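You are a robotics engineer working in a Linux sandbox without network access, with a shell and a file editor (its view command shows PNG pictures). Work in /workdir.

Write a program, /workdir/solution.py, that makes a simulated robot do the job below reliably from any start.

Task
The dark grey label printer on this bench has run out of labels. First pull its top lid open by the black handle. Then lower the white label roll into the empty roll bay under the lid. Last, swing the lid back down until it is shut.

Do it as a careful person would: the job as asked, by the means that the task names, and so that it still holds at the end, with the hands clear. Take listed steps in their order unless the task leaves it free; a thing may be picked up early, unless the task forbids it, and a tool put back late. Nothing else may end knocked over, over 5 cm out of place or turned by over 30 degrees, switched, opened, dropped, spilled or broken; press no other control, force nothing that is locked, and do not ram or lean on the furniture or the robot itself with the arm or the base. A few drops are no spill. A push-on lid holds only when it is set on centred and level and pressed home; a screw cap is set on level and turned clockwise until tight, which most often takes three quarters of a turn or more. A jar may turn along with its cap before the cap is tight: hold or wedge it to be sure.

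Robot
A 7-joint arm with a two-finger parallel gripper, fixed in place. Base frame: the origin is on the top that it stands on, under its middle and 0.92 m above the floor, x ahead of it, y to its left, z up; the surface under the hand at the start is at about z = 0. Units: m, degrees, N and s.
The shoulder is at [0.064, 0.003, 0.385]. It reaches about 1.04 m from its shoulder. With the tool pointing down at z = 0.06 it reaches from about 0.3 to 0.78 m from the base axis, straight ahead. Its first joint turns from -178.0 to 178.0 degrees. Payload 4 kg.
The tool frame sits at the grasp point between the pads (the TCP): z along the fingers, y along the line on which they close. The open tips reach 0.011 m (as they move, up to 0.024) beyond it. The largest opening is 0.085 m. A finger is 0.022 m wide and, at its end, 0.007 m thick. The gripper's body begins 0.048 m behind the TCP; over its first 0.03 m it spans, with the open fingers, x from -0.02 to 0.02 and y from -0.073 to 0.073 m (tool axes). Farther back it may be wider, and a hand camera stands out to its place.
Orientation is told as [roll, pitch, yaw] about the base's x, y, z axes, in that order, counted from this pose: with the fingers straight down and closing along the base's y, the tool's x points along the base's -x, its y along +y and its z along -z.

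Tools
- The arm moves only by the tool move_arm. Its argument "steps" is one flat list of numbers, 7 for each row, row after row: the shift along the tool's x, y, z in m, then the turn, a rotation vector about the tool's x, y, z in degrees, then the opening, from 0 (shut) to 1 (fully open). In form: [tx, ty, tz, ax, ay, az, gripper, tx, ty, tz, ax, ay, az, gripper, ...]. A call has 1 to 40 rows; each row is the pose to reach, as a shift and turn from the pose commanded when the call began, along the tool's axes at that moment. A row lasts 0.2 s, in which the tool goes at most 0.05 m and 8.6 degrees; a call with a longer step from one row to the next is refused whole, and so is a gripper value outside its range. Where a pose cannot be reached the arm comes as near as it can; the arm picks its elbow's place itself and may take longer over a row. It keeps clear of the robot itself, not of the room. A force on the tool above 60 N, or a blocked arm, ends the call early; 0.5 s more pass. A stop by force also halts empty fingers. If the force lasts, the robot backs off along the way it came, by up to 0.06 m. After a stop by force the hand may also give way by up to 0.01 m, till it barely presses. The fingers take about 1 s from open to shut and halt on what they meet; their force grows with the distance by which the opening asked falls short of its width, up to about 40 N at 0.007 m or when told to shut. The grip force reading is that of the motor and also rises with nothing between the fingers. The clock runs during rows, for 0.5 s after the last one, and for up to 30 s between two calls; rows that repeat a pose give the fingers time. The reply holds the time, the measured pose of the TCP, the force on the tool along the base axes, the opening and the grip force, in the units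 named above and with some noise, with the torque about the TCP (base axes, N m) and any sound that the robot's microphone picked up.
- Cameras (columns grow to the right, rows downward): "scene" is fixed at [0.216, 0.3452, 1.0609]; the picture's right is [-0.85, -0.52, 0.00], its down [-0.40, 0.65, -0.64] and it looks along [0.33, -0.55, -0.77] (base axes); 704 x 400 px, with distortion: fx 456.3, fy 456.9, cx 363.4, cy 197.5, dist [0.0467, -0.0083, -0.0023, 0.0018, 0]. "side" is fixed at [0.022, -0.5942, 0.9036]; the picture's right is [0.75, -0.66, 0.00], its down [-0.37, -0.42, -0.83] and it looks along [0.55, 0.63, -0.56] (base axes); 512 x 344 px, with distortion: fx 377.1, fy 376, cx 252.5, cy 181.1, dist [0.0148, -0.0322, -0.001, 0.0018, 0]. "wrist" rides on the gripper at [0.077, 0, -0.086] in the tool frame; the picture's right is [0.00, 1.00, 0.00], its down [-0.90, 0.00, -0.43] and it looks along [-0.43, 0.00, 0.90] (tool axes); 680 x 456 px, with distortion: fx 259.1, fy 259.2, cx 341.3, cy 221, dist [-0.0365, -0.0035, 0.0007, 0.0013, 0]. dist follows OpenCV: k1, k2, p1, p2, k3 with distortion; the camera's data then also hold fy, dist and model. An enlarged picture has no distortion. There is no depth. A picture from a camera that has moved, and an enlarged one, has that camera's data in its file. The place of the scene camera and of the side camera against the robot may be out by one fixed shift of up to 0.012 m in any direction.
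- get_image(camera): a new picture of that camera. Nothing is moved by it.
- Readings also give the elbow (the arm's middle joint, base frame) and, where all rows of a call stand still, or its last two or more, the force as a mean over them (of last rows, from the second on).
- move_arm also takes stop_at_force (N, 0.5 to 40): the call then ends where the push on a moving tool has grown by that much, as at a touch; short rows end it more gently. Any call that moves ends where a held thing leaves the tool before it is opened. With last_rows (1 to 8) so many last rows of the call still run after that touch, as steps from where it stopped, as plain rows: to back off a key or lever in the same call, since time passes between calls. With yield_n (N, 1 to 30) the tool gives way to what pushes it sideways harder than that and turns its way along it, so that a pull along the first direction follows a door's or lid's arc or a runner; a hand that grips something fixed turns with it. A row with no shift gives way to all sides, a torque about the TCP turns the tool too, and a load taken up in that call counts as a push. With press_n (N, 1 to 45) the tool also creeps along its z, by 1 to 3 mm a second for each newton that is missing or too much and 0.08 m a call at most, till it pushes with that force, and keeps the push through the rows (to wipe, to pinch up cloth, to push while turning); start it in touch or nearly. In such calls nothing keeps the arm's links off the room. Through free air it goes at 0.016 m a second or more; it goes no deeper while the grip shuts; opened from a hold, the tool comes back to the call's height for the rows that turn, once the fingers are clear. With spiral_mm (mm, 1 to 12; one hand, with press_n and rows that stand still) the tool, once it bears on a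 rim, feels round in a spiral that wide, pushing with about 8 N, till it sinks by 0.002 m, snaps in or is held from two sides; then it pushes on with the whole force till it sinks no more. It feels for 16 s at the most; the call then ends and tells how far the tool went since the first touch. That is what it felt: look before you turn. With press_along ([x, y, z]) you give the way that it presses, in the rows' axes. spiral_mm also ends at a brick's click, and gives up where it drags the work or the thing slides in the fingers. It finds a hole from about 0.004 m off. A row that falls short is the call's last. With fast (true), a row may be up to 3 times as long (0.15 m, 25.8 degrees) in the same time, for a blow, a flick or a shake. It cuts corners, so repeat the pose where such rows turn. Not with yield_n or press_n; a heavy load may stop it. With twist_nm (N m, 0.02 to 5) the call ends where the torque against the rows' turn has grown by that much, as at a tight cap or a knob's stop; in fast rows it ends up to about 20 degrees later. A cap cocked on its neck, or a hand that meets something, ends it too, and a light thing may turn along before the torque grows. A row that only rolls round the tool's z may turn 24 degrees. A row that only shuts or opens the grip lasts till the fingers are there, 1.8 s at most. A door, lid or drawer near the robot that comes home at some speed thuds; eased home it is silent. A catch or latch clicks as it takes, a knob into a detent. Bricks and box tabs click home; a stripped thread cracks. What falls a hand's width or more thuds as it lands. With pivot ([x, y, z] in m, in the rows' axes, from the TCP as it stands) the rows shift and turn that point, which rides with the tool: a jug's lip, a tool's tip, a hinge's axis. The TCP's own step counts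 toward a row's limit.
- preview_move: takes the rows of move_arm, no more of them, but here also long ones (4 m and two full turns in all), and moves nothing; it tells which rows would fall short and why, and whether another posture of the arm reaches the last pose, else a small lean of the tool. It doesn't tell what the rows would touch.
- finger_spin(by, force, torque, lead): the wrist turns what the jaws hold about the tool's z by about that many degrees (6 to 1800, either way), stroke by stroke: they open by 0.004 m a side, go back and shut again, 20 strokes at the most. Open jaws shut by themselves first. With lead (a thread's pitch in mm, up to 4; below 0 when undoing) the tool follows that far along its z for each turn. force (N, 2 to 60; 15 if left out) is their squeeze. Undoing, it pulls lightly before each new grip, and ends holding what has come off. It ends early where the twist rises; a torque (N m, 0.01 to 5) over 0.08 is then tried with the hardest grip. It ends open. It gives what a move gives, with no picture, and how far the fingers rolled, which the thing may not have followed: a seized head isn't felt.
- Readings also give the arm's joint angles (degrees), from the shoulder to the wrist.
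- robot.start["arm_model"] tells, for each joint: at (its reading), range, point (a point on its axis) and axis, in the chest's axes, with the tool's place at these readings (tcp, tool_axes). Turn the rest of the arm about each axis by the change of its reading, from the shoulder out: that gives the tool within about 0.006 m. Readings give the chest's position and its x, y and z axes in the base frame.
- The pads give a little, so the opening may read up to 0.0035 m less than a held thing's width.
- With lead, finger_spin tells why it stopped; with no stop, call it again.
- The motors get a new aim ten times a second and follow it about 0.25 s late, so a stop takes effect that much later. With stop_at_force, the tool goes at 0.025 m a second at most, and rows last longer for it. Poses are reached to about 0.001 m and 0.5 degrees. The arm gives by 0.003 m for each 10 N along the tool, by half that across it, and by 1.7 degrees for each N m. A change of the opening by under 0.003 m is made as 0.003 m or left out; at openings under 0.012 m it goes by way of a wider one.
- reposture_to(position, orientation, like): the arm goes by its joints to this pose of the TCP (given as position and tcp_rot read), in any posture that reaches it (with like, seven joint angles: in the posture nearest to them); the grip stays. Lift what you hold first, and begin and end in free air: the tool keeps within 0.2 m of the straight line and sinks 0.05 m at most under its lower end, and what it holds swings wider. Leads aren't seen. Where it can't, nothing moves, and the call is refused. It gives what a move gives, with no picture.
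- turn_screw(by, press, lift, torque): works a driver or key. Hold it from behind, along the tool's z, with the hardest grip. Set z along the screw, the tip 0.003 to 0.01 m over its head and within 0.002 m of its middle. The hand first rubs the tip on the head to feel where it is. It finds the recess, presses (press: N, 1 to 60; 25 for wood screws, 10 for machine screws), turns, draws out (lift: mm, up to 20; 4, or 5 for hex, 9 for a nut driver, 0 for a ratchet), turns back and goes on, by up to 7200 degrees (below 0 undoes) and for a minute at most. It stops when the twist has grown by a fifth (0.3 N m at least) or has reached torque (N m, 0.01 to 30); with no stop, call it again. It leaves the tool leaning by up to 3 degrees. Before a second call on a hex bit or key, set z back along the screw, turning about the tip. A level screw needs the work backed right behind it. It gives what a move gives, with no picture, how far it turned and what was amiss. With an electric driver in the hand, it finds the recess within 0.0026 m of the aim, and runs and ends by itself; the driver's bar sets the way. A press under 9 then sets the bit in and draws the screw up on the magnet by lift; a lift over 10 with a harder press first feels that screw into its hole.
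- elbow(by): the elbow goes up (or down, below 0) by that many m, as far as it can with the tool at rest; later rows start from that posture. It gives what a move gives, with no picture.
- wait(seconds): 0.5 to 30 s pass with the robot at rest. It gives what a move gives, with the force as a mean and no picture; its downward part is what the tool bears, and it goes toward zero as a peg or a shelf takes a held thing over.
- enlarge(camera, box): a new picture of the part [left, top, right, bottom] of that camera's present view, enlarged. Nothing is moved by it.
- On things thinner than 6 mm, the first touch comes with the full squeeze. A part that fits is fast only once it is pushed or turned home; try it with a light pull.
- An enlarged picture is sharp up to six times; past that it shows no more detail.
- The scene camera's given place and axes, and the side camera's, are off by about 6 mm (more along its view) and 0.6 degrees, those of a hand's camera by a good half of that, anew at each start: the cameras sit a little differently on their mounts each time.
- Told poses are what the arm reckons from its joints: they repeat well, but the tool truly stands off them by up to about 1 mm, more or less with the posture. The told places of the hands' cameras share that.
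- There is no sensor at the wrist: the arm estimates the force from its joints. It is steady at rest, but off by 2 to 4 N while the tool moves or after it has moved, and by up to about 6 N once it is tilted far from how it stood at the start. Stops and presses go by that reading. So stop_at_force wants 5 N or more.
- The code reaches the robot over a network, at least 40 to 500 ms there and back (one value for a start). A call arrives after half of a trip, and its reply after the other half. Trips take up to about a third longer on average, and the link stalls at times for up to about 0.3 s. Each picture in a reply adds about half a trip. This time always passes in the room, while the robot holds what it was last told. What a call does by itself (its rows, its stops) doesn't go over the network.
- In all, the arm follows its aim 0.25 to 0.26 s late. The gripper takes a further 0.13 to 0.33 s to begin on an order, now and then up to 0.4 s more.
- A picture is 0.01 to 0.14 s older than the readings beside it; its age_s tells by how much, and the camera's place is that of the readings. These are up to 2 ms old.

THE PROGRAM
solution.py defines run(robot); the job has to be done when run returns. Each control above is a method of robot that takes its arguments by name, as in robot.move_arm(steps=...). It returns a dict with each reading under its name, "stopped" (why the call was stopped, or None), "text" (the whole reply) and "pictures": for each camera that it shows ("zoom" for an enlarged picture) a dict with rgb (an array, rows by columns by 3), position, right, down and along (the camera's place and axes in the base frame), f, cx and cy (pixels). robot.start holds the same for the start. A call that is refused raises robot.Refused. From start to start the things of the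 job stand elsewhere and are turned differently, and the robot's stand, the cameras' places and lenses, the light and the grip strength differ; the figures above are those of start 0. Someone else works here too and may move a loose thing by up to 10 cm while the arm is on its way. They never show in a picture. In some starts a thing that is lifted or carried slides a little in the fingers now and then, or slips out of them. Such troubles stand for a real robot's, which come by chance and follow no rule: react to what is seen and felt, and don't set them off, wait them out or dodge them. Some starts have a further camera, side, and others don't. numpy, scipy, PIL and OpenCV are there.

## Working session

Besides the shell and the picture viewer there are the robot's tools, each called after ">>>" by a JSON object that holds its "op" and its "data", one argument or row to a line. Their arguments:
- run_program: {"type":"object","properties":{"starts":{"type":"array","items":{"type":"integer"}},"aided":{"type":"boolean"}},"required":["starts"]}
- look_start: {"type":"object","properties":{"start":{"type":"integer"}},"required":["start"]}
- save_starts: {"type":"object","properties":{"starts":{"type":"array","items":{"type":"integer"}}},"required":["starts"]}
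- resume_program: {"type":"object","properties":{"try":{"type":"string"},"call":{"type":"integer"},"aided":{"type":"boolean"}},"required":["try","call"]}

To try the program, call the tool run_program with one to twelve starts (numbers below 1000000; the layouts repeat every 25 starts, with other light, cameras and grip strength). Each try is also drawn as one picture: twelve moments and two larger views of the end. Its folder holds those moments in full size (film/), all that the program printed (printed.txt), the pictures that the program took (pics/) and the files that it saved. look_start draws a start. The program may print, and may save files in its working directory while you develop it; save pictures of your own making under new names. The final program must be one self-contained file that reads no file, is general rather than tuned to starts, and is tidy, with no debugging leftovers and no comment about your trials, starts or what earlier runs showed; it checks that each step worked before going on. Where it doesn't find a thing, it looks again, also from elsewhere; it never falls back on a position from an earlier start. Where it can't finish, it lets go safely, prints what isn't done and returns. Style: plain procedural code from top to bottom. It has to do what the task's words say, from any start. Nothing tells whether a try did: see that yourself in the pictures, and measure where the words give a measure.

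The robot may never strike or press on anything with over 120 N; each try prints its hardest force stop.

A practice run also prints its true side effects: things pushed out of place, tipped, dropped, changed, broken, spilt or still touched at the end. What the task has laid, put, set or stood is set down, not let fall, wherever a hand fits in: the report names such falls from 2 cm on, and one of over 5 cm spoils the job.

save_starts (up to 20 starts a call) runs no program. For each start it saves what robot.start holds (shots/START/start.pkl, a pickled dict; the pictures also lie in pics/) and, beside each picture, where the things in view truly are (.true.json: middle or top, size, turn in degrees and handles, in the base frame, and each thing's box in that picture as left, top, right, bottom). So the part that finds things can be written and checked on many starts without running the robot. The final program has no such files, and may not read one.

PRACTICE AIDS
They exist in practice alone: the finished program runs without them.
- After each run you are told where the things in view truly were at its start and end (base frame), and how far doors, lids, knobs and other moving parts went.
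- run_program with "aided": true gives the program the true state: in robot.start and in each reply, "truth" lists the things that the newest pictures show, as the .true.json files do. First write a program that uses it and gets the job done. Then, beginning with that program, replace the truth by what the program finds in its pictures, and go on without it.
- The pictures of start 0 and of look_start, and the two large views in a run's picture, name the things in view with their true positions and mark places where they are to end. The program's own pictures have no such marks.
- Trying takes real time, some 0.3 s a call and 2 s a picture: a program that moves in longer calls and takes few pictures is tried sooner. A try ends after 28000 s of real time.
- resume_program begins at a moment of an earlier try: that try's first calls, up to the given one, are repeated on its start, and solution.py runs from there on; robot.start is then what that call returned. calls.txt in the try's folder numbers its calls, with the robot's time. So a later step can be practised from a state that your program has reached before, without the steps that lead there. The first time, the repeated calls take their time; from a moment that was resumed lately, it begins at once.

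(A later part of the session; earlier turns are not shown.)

>>> {"op": "run_program", "data": {
  "starts": [312,313,314,315,316,317,318,319,320,321,322,323],
  "aided": false
}}

```text
start 312: the program ran to its end; ended at 171 s after 69 calls; force stops 0; side effects: none; picture: runs/037_start312/film.png
truly, at the start (base frame, m): invoice label printer lid middle [0.516, 0.333, 0.261], turned to -0.0 degrees (shut 0.0, open 100.0); label roll middle [0.348, 0.016, 0.052], turned 8.0 degrees
truly, at the end (base frame, m): invoice label printer lid middle [0.516, 0.333, 0.261], turned to -0.0 degrees (shut 0.0, open 100.0); label roll middle [0.527, 0.324, 0.142], turned 128.0 degrees
truly, parts that move: invoice label printer lid turns from 0 (shut) to 100 (open) degrees: -0 at the start, -0 to 91.5 on the way, -0 at the end
Done: the roll stands in the bay and the lid is shut.

start 313: the program ran to its end; ended at 161 s after 63 calls; force stops 0; side effects: none; picture: runs/037_start313/film.png
truly, at the start (base frame, m): invoice label printer lid middle [0.7, 0.07, 0.261], turned to -0.0 degrees (shut 0.0, open 100.0); label roll middle [0.381, 0.289, 0.052], turned -71.0 degrees
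truly, at the end (base frame, m): invoice label printer lid middle [0.7, 0.07, 0.261], turned to -0.0 degrees (shut 0.0, open 100.0); label roll middle [0.703, 0.059, 0.142], turned -115.0 degrees
truly, parts that move: invoice label printer lid turns from 0 (shut) to 100 (open) degrees: -0 at the start, -0 to 91.7 on the way, -0 at the end; invoice label printer print button slides from 0 (shut) to 4 (open) mm: -0 at the start, -0 to -0 on the way, -0 at the end; invoice label printer power switch turns from 0 (shut) to 90 (open) degrees: -0 at the start, -0 to -0 on the way, -0 at the end
Done: the roll stands in the bay and the lid is shut.

start 314: the program ran to its end; ended at 156 s after 69 calls; force stops 0; side effects: none; picture: runs/037_start314/film.png
truly, at the start (base frame, m): invoice label printer lid middle [0.657, 0.474, 0.261], turned to -0.0 degrees (shut 0.0, open 100.0); label roll middle [0.395, 0.136, 0.052], turned -39.0 degrees
truly, at the end (base frame, m): invoice label printer lid middle [0.657, 0.474, 0.261], turned to -0.0 degrees (shut 0.0, open 100.0); label roll middle [0.663, 0.463, 0.142], turned -8.0 degrees
truly, parts that move: invoice label printer lid turns from 0 (shut) to 100 (open) degrees: -0 at the start, -0 to 90 on the way, -0 at the end; invoice label printer print button slides from 0 (shut) to 4 (open) mm: -0 at the start, -0 to -0 on the way, -0 at the end; invoice label printer power switch turns from 0 (shut) to 90 (open) degrees: -0 at the start, -0 to -0 on the way, -0 at the end
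Done: the roll stands in the bay and the lid is shut.

start 315: the program ran to its end; ended at 186 s after 86 calls; force stops 0; side effects: none; picture: runs/037_start315/film.png
truly, at the start (base frame, m): invoice label printer lid middle [0.445, 0.304, 0.261], turned to -0.0 degrees (shut 0.0, open 100.0); label roll middle [0.717, -0.225, 0.052], turned 118.0 degrees
truly, at the end (base frame, m): invoice label printer lid middle [0.445, 0.304, 0.261], turned to -0.0 degrees (shut 0.0, open 100.0); label roll middle [0.454, 0.313, 0.142], turned 102.0 degrees
truly, parts that move: invoice label printer lid turns from 0 (shut) to 100 (open) degrees: -0 at the start, -0 to 91 on the way, -0 at the end; invoice label printer power switch turns from 0 (shut) to 90 (open) degrees: -0 at the start, -0 to -0 on the way, -0 at the end
Done: the roll stands in the bay and the lid is shut.

start 316: the program ran to its end; ended at 211 s after 85 calls; force stops 0; side effects: none; picture: runs/037_start316/film.png
truly, at the start (base frame, m): invoice label printer lid middle [0.445, 0.304, 0.261], turned to -0.0 degrees (shut 0.0, open 100.0); label roll middle [0.491, -0.137, 0.052], turned -161.0 degrees
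truly, at the end (base frame, m): invoice label printer lid middle [0.445, 0.304, 0.261], turned to -0.0 degrees (shut 0.0, open 100.0); label roll middle [0.454, 0.313, 0.142], turned -12.0 degrees
truly, parts that move: invoice label printer lid turns from 0 (shut) to 100 (open) degrees: -0 at the start, -0 to 91.2 on the way, -0 at the end; invoice label printer print button slides from 0 (shut) to 4 (open) mm: -0 at the start, -0 to -0 on the way, -0 at the end; invoice label printer power switch turns from 0 (shut) to 90 (open) degrees: -0 at the start, -0 to -0 on the way, -0 at the end
Done: the roll stands in the bay and the lid is shut.

start 317: the program ran to its end; ended at 196 s after 88 calls; force stops 0; side effects: none; picture: runs/037_start317/film.png
truly, at the start (base frame, m): invoice label printer lid middle [0.445, 0.375, 0.261], turned to -0.0 degrees (shut 0.0, open 100.0); label roll middle [0.746, -0.057, 0.052], turned 106.0 degrees
truly, at the end (base frame, m): invoice label printer lid middle [0.445, 0.375, 0.261], turned to -0.0 degrees (shut 0.0, open 100.0); label roll middle [0.455, 0.383, 0.142], turned -118.0 degrees
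truly, parts that move: invoice label printer lid turns from 0 (shut) to 100 (open) degrees: -0 at the start, -0 to 91.4 on the way, -0 at the end; invoice label printer print button slides from 0 (shut) to 4 (open) mm: -0 at the start, -0 to -0 on the way, -0 at the end; invoice label printer power switch turns from 0 (shut) to 90 (open) degrees: -0 at the start, -0 to -0 on the way, -0 at the end
Done: the roll stands in the bay and the lid is shut.

start 318: the program ran to its end; ended at 180 s after 65 calls; force stops 0; side effects: none; picture: runs/037_start318/film.png
truly, at the start (base frame, m): invoice label printer lid middle [0.55, 0.12, 0.261], turned to -0.0 degrees (shut 0.0, open 100.0); label roll middle [0.331, 0.366, 0.052], turned 42.0 degrees
truly, at the end (base frame, m): invoice label printer lid middle [0.55, 0.12, 0.261], turned to -0.0 degrees (shut 0.0, open 100.0); label roll middle [0.55, 0.11, 0.142], turned -32.0 degrees
truly, parts that move: invoice label printer lid turns from 0 (shut) to 100 (open) degrees: -0 at the start, -0 to 91.6 on the way, -0 at the end; invoice label printer print button slides from 0 (shut) to 4 (open) mm: -0 at the start, -0 to -0 on the way, -0 at the end; invoice label printer power switch turns from 0 (shut) to 90 (open) degrees: -0 at the start, -0 to -0 on the way, -0 at the end
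Done: the roll stands in the bay and the lid is shut.

start 319: the program ran to its end; ended at 200 s after 83 calls; force stops 0; side effects: none; picture: runs/037_start319/film.png
truly, at the start (base frame, m): invoice label printer lid middle [0.445, 0.304, 0.261], turned to -0.0 degrees (shut 0.0, open 100.0); label roll middle [0.645, 0.048, 0.052], turned 157.0 degrees
truly, at the end (base frame, m): invoice label printer lid middle [0.445, 0.304, 0.261], turned to -0.0 degrees (shut 0.0, open 100.0); label roll middle [0.454, 0.313, 0.142], turned 110.0 degrees
truly, parts that move: invoice label printer lid turns from 0 (shut) to 100 (open) degrees: -0 at the start, -0 to 91.3 on the way, -0 at the end; invoice label printer print button slides from 0 (shut) to 4 (open) mm: -0 at the start, -0 to -0 on the way, -0 at the end; invoice label printer power switch turns from 0 (shut) to 90 (open) degrees: -0 at the start, -0 to -0 on the way, -0 at the end
Done: the roll stands in the bay and the lid is shut.

start 320: the program ran to its end; ended at 209 s after 92 calls; force stops 0; side effects: none; picture: runs/037_start320/film.png
truly, at the start (base frame, m): invoice label printer lid middle [0.445, 0.375, 0.261], turned to -0.0 degrees (shut 0.0, open 100.0); label roll middle [0.687, 0.065, 0.052], turned -93.0 degrees
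truly, at the end (base frame, m): invoice label printer lid middle [0.445, 0.375, 0.261], turned to -0.0 degrees (shut 0.0, open 100.0); label roll middle [0.453, 0.383, 0.142], turned -139.0 degrees
truly, parts that move: invoice label printer lid turns from 0 (shut) to 100 (open) degrees: -0 at the start, -0 to 91.4 on the way, -0 at the end; invoice label printer power switch turns from 0 (shut) to 90 (open) degrees: -0 at the start, -0 to -0 on the way, -0 at the end
Done: the roll stands in the bay and the lid is shut.

start 321: the program ran to its end; ended at 172 s after 68 calls; force stops 0; side effects: none; picture: runs/037_start321/film.png
truly, at the start (base frame, m): invoice label printer lid middle [0.516, 0.333, 0.261], turned to -0.0 degrees (shut 0.0, open 100.0); label roll middle [0.332, 0.014, 0.052], turned -66.0 degrees
truly, at the end (base frame, m): invoice label printer lid middle [0.516, 0.333, 0.261], turned to -0.0 degrees (shut 0.0, open 100.0); label roll middle [0.525, 0.325, 0.142], turned 54.0 degrees
truly, parts that move: invoice label printer lid turns from 0 (shut) to 100 (open) degrees: -0 at the start, -0 to 91.7 on the way, -0 at the end
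Done: the roll stands in the bay and the lid is shut.

start 322: the program ran to its end; ended at 162 s after 66 calls; force stops 0; side effects: none; picture: runs/037_start322/film.png
truly, at the start (base frame, m): invoice label printer lid middle [0.65, 0.12, 0.261], turned to -0.0 degrees (shut 0.0, open 100.0); label roll middle [0.399, 0.284, 0.052], turned -32.0 degrees
truly, at the end (base frame, m): invoice label printer lid middle [0.65, 0.12, 0.261], turned to -0.0 degrees (shut 0.0, open 100.0); label roll middle [0.652, 0.108, 0.142], turned -75.0 degrees
truly, parts that move: invoice label printer lid turns from 0 (shut) to 100 (open) degrees: -0 at the start, -0 to 91.4 on the way, -0 at the end
Done: the roll stands in the bay and the lid is shut.

start 323: the program ran to its end; ended at 166 s after 67 calls; force stops 0; side effects: none; picture: runs/037_start323/film.png
truly, at the start (base frame, m): invoice label printer lid middle [0.587, 0.191, 0.261], turned to -0.0 degrees (shut 0.0, open 100.0); label roll middle [0.29, -0.126, 0.052], turned 176.0 degrees
truly, at the end (base frame, m): invoice label printer lid middle [0.587, 0.191, 0.261], turned to -0.0 degrees (shut 0.0, open 100.0); label roll middle [0.594, 0.183, 0.142], turned -31.0 degrees
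truly, parts that move: invoice label printer lid turns from 0 (shut) to 100 (open) degrees: -0 at the start, -0 to 87.7 on the way, -0 at the end
Done: the roll stands in the bay and the lid is shut.
```

>>> {"op": "run_program", "data": {
  "starts": [324,50014,73339,41211,88806,12313,65404,97702,23417,34520,56709,78901],
  "aided": false
}}

```text
start 324: the program ran to its end; ended at 162 s after 65 calls; force stops 0; side effects: none; picture: runs/038_start324/film.png
truly, at the start (base frame, m): invoice label printer lid middle [0.65, 0.12, 0.261], turned to -0.0 degrees (shut 0.0, open 100.0); label roll middle [0.346, 0.398, 0.052], turned -130.0 degrees
truly, at the end (base frame, m): invoice label printer lid middle [0.65, 0.12, 0.261], turned to -0.0 degrees (shut 0.0, open 100.0); label roll middle [0.652, 0.109, 0.142], turned 171.0 degrees
truly, parts that move: invoice label printer lid turns from 0 (shut) to 100 (open) degrees: -0 at the start, -0 to 91.3 on the way, -0 at the end; invoice label printer print button slides from 0 (shut) to 4 (open) mm: -0 at the start, -0 to -0 on the way, -0 at the end; invoice label printer power switch turns from 0 (shut) to 90 (open) degrees: -0 at the start, -0 to -0 on the way, -0 at the end
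Done: the roll stands in the bay and the lid is shut.

start 50014: the program ran to its end; ended at 157 s after 70 calls; force stops 0; side effects: none; picture: runs/038_start50014/film.png
truly, at the start (base frame, m): invoice label printer lid middle [0.657, 0.474, 0.261], turned to -0.0 degrees (shut 0.0, open 100.0); label roll middle [0.395, 0.136, 0.052], turned -39.0 degrees
truly, at the end (base frame, m): invoice label printer lid middle [0.657, 0.474, 0.261], turned to -0.0 degrees (shut 0.0, open 100.0); label roll middle [0.664, 0.467, 0.142], turned -7.0 degrees
truly, parts that move: invoice label printer lid turns from 0 (shut) to 100 (open) degrees: -0 at the start, -0 to 90.6 on the way, -0 at the end
Done: the roll stands in the bay and the lid is shut.

start 73339: the program ran to its end; ended at 212 s after 82 calls; force stops 0; side effects: none; picture: runs/038_start73339/film.png
truly, at the start (base frame, m): invoice label printer lid middle [0.657, 0.474, 0.261], turned to -0.0 degrees (shut 0.0, open 100.0); label roll middle [0.395, 0.136, 0.052], turned -39.0 degrees
truly, at the end (base frame, m): invoice label printer lid middle [0.657, 0.474, 0.261], turned to -0.0 degrees (shut 0.0, open 100.0); label roll middle [0.664, 0.466, 0.142], turned -6.0 degrees
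truly, parts that move: invoice label printer lid turns from 0 (shut) to 100 (open) degrees: -0 at the start, -0 to 89.5 on the way, -0 at the end
Done: the roll stands in the bay and the lid is shut.

start 41211: the program ran to its end; ended at 229 s after 101 calls; force stops 0; side effects: none; picture: runs/038_start41211/film.png
truly, at the start (base frame, m): invoice label printer lid middle [0.304, 0.516, 0.261], turned to -0.0 degrees (shut 0.0, open 100.0); label roll middle [0.837, -0.06, 0.052], turned -60.0 degrees
truly, at the end (base frame, m): invoice label printer lid middle [0.304, 0.516, 0.261], turned to -0.0 degrees (shut 0.0, open 100.0); label roll middle [0.312, 0.523, 0.142], turned 26.0 degrees
truly, parts that move: invoice label printer lid turns from 0 (shut) to 100 (open) degrees: -0 at the start, -0 to 90.9 on the way, -0 at the end; invoice label printer power switch turns from 0 (shut) to 90 (open) degrees: -0 at the start, -0 to -0 on the way, -0 at the end
Done: the roll stands in the bay and the lid is shut.

start 88806: the program ran to its end; ended at 217 s after 97 calls; force stops 0; side effects: none; picture: runs/038_start88806/film.png
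truly, at the start (base frame, m): invoice label printer lid middle [0.516, -0.233, 0.261], turned to -0.0 degrees (shut 0.0, open 100.0); label roll middle [0.008, -0.814, 0.052], turned -9.0 degrees
truly, at the end (base frame, m): invoice label printer lid middle [0.516, -0.233, 0.261], turned to -0.0 degrees (shut 0.0, open 100.0); label roll middle [0.525, -0.242, 0.142], turned 79.0 degrees
truly, parts that move: invoice label printer lid turns from 0 (shut) to 100 (open) degrees: -0 at the start, -0 to 90.8 on the way, -0 at the end
Done: the roll stands in the bay and the lid is shut.

start 12313: the program ran to its end; ended at 158 s after 65 calls; force stops 0; side effects: none; picture: runs/038_start12313/film.png
truly, at the start (base frame, m): invoice label printer lid middle [0.7, 0.07, 0.261], turned to -0.0 degrees (shut 0.0, open 100.0); label roll middle [0.381, 0.289, 0.052], turned -71.0 degrees
truly, at the end (base frame, m): invoice label printer lid middle [0.7, 0.07, 0.261], turned to -0.0 degrees (shut 0.0, open 100.0); label roll middle [0.7, 0.058, 0.142], turned -100.0 degrees
truly, parts that move: invoice label printer lid turns from 0 (shut) to 100 (open) degrees: -0 at the start, -0 to 91.3 on the way, -0 at the end; invoice label printer power switch turns from 0 (shut) to 90 (open) degrees: -0 at the start, -0 to -0 on the way, -0 at the end
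Done: the roll stands in the bay and the lid is shut.

start 65404: the program ran to its end; ended at 163 s after 67 calls; force stops 0; side effects: none; picture: runs/038_start65404/film.png
truly, at the start (base frame, m): invoice label printer lid middle [0.658, 0.191, 0.261], turned to -0.0 degrees (shut 0.0, open 100.0); label roll middle [0.515, -0.106, 0.052], turned 125.0 degrees
truly, at the end (base frame, m): invoice label printer lid middle [0.658, 0.191, 0.261], turned to -0.0 degrees (shut 0.0, open 100.0); label roll middle [0.666, 0.184, 0.142], turned -170.0 degrees
truly, parts that move: invoice label printer lid turns from 0 (shut) to 100 (open) degrees: -0 at the start, -0 to 87 on the way, -0 at the end
Done: the roll stands in the bay and the lid is shut.

start 97702: the program ran to its end; ended at 175 s after 65 calls; force stops 0; side effects: none; picture: runs/038_start97702/film.png
truly, at the start (base frame, m): invoice label printer lid middle [0.587, 0.191, 0.261], turned to -0.0 degrees (shut 0.0, open 100.0); label roll middle [0.324, 0.058, 0.052], turned -71.0 degrees
truly, at the end (base frame, m): invoice label printer lid middle [0.587, 0.191, 0.261], turned to -0.0 degrees (shut 0.0, open 100.0); label roll middle [0.595, 0.184, 0.142], turned 48.0 degrees
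truly, parts that move: invoice label printer lid turns from 0 (shut) to 100 (open) degrees: -0 at the start, -0 to 87.7 on the way, -0 at the end
Done: the roll stands in the bay and the lid is shut.

start 23417: the program ran to its end; ended at 208 s after 86 calls; force stops 0; side effects: none; picture: runs/038_start23417/film.png
truly, at the start (base frame, m): invoice label printer lid middle [0.445, 0.375, 0.261], turned to -0.0 degrees (shut 0.0, open 100.0); label roll middle [0.746, -0.057, 0.052], turned 106.0 degrees
truly, at the end (base frame, m): invoice label printer lid middle [0.445, 0.375, 0.261], turned to -0.0 degrees (shut 0.0, open 100.0); label roll middle [0.453, 0.384, 0.142], turned -120.0 degrees
truly, parts that move: invoice label printer lid turns from 0 (shut) to 100 (open) degrees: -0 at the start, -0 to 91.2 on the way, -0 at the end; invoice label printer power switch turns from 0 (shut) to 90 (open) degrees: -0 at the start, -0 to -0 on the way, -0 at the end
Done: the roll stands in the bay and the lid is shut.

start 34520: the program ran to its end; ended at 204 s after 86 calls; force stops 0; side effects: none; picture: runs/038_start34520/film.png
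truly, at the start (base frame, m): invoice label printer lid middle [0.445, 0.375, 0.261], turned to -0.0 degrees (shut 0.0, open 100.0); label roll middle [0.687, 0.065, 0.052], turned -93.0 degrees
truly, at the end (base frame, m): invoice label printer lid middle [0.445, 0.375, 0.261], turned to -0.0 degrees (shut 0.0, open 100.0); label roll middle [0.453, 0.382, 0.142], turned -143.0 degrees
truly, parts that move: invoice label printer lid turns from 0 (shut) to 100 (open) degrees: -0 at the start, -0 to 90.9 on the way, -0 at the end; invoice label printer power switch turns from 0 (shut) to 90 (open) degrees: -0 at the start, -0 to -0 on the way, -0 at the end
Done: the roll stands in the bay and the lid is shut.

start 56709: the program ran to its end; ended at 187 s after 83 calls; force stops 0; side effects: none; picture: runs/038_start56709/film.png
truly, at the start (base frame, m): invoice label printer lid middle [0.445, 0.304, 0.261], turned to -0.0 degrees (shut 0.0, open 100.0); label roll middle [0.745, -0.05, 0.052], turned -175.0 degrees
truly, at the end (base frame, m): invoice label printer lid middle [0.445, 0.304, 0.261], turned to -0.0 degrees (shut 0.0, open 100.0); label roll middle [0.452, 0.311, 0.142], turned -40.0 degrees
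truly, parts that move: invoice label printer lid turns from 0 (shut) to 100 (open) degrees: -0 at the start, -0 to 91.2 on the way, -0 at the end; invoice label printer print button slides from 0 (shut) to 4 (open) mm: -0 at the start, -0 to -0 on the way, -0 at the end; invoice label printer power switch turns from 0 (shut) to 90 (open) degrees: -0 at the start, -0 to -0 on the way, -0 at the end
Done: the roll stands in the bay and the lid is shut.

start 78901: the program ran to its end; ended at 169 s after 71 calls; force stops 0; side effects: none; picture: runs/038_start78901/film.png
truly, at the start (base frame, m): invoice label printer lid middle [0.516, 0.403, 0.261], turned to -0.0 degrees (shut 0.0, open 100.0); label roll middle [0.29, -0.13, 0.052], turned -123.0 degrees
truly, at the end (base frame, m): invoice label printer lid middle [0.516, 0.403, 0.261], turned to -0.0 degrees (shut 0.0, open 100.0); label roll middle [0.524, 0.394, 0.142], turned 28.0 degrees
truly, parts that move: invoice label printer lid turns from 0 (shut) to 100 (open) degrees: -0 at the start, -0 to 91.6 on the way, -0 at the end
Done: the roll stands in the bay and the lid is shut.
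```

```bash
cd /workdir; ls runs/038_start73339 runs/038_start73339/pics | head -50; sed -n '36,75p' runs/038_start73339/calls.txt | cut -c1-200; md5sum solution.py dev/final_036.py
```

```text
runs/038_start73339:
calls.txt
film
film.png
pics
printed.txt
solution.py

runs/038_start73339/pics:
000_scene.json
000_scene.png
000_side.json
000_side.png
000_wrist.json
000_wrist.png
009_wrist.json
009_wrist.png
013_wrist.json
013_wrist.png
017_wrist.json
017_wrist.png
021_wrist.json
021_wrist.png
037_wrist.json
037_wrist.png
039_scene.json
039_scene.png
047_wrist.json
047_wrist.png
051_wrist.json
051_wrist.png
058_wrist.json
058_wrist.png
066_wrist.json
066_wrist.png
074_wrist.json
074_wrist.png
084_wrist.json
084_wrist.png
091_wrist.json
091_wrist.png
107_wrist.json
107_wrist.png
36 103.0 s wait
37 103.6 s get_image
38 105.1 s move_arm
39 107.9 s move_arm
40 109.7 s move_arm
41 112.1 s move_arm
42 113.5 s wait
43 114.0 s get_image
44 117.7 s reposture_to
45 120.7 s reposture_to
46 123.1 s reposture_to
47 126.0 s reposture_to
48 127.5 s wait
49 127.9 s get_image
50 130.3 s move_arm
51 139.2 s move_arm
52 140.8 s move_arm
53 146.6 s move_arm
54 148.1 s wait
55 148.6 s get_image
56 151.2 s move_arm
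57 152.8 s reposture_to
58 156.3 s reposture_to
59 158.1 s reposture_to
60 161.4 s move_arm
61 163.5 s move_arm
62 164.9 s wait
63 165.4 s get_image
64 167.1 s move_arm
65 168.5 s reposture_to
66 171.7 s move_arm
67 173.5 s move_arm
68 175.1 s wait
69 175.7 s get_image
70 177.4 s move_arm
71 179.0 s reposture_to
72 182.8 s move_arm
73 184.8 s move_arm
74 193.2 s move_arm
75 197.5 s move_arm
ee0f7bce876fb7249582cc64e74beb46  solution.py
ee0f7bce876fb7249582cc64e74beb46  dev/final_036.py
```

View /workdir/runs/038_start73339/film.png

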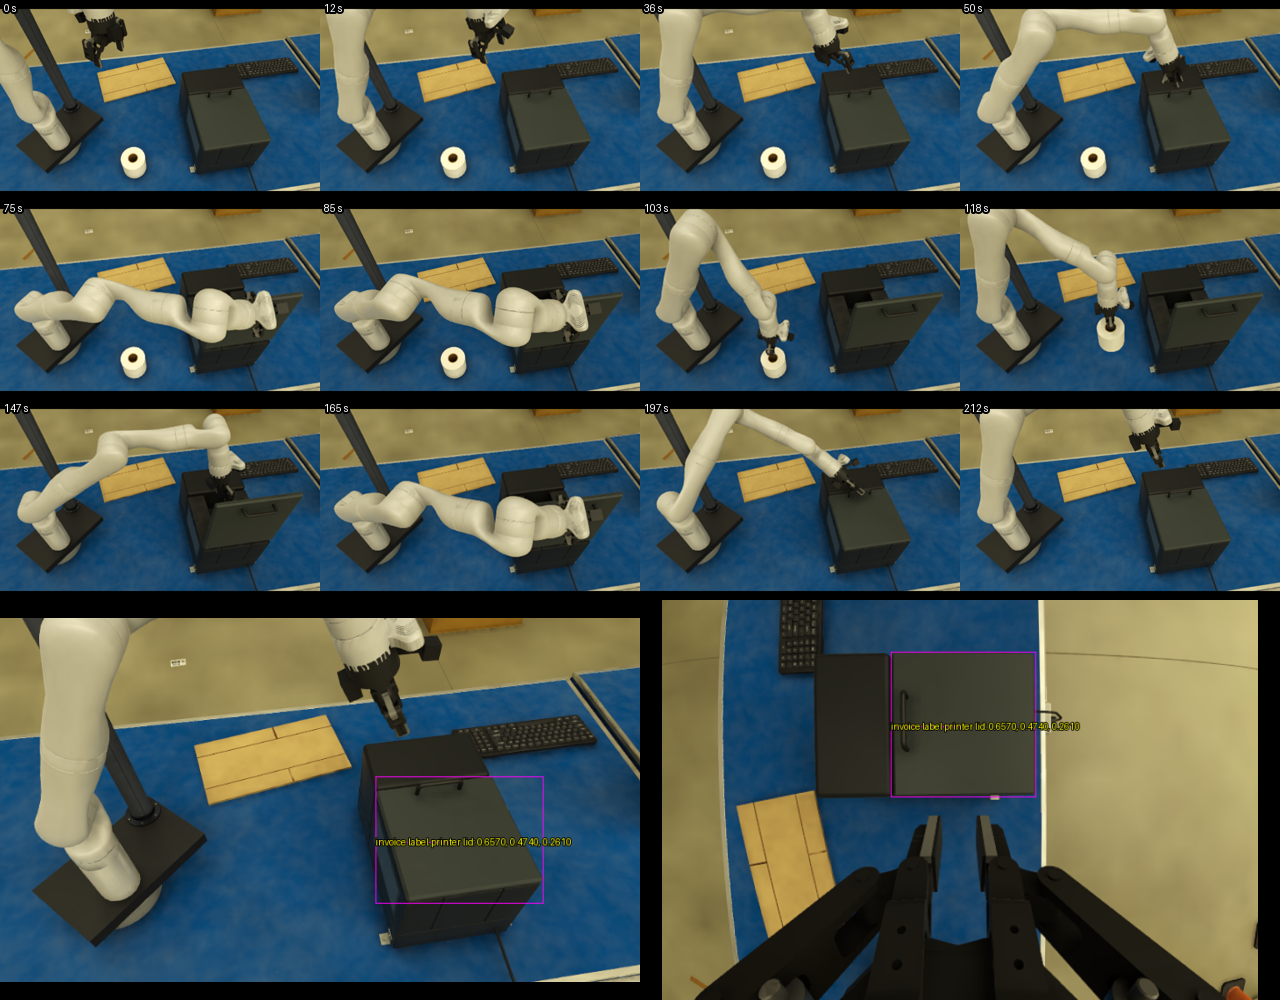

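```bash
cd /workdir && md5sum solution.py dev/final_036.py && python3 -m py_compile solution.py && echo compiles && wc -l solution.py && grep -nE "truth|open\(|pickle|imwrite|\.save\(" solution.py | head
```

```text
ee0f7bce876fb7249582cc64e74beb46  solution.py
ee0f7bce876fb7249582cc64e74beb46  dev/final_036.py
compiles
1093 solution.py
```

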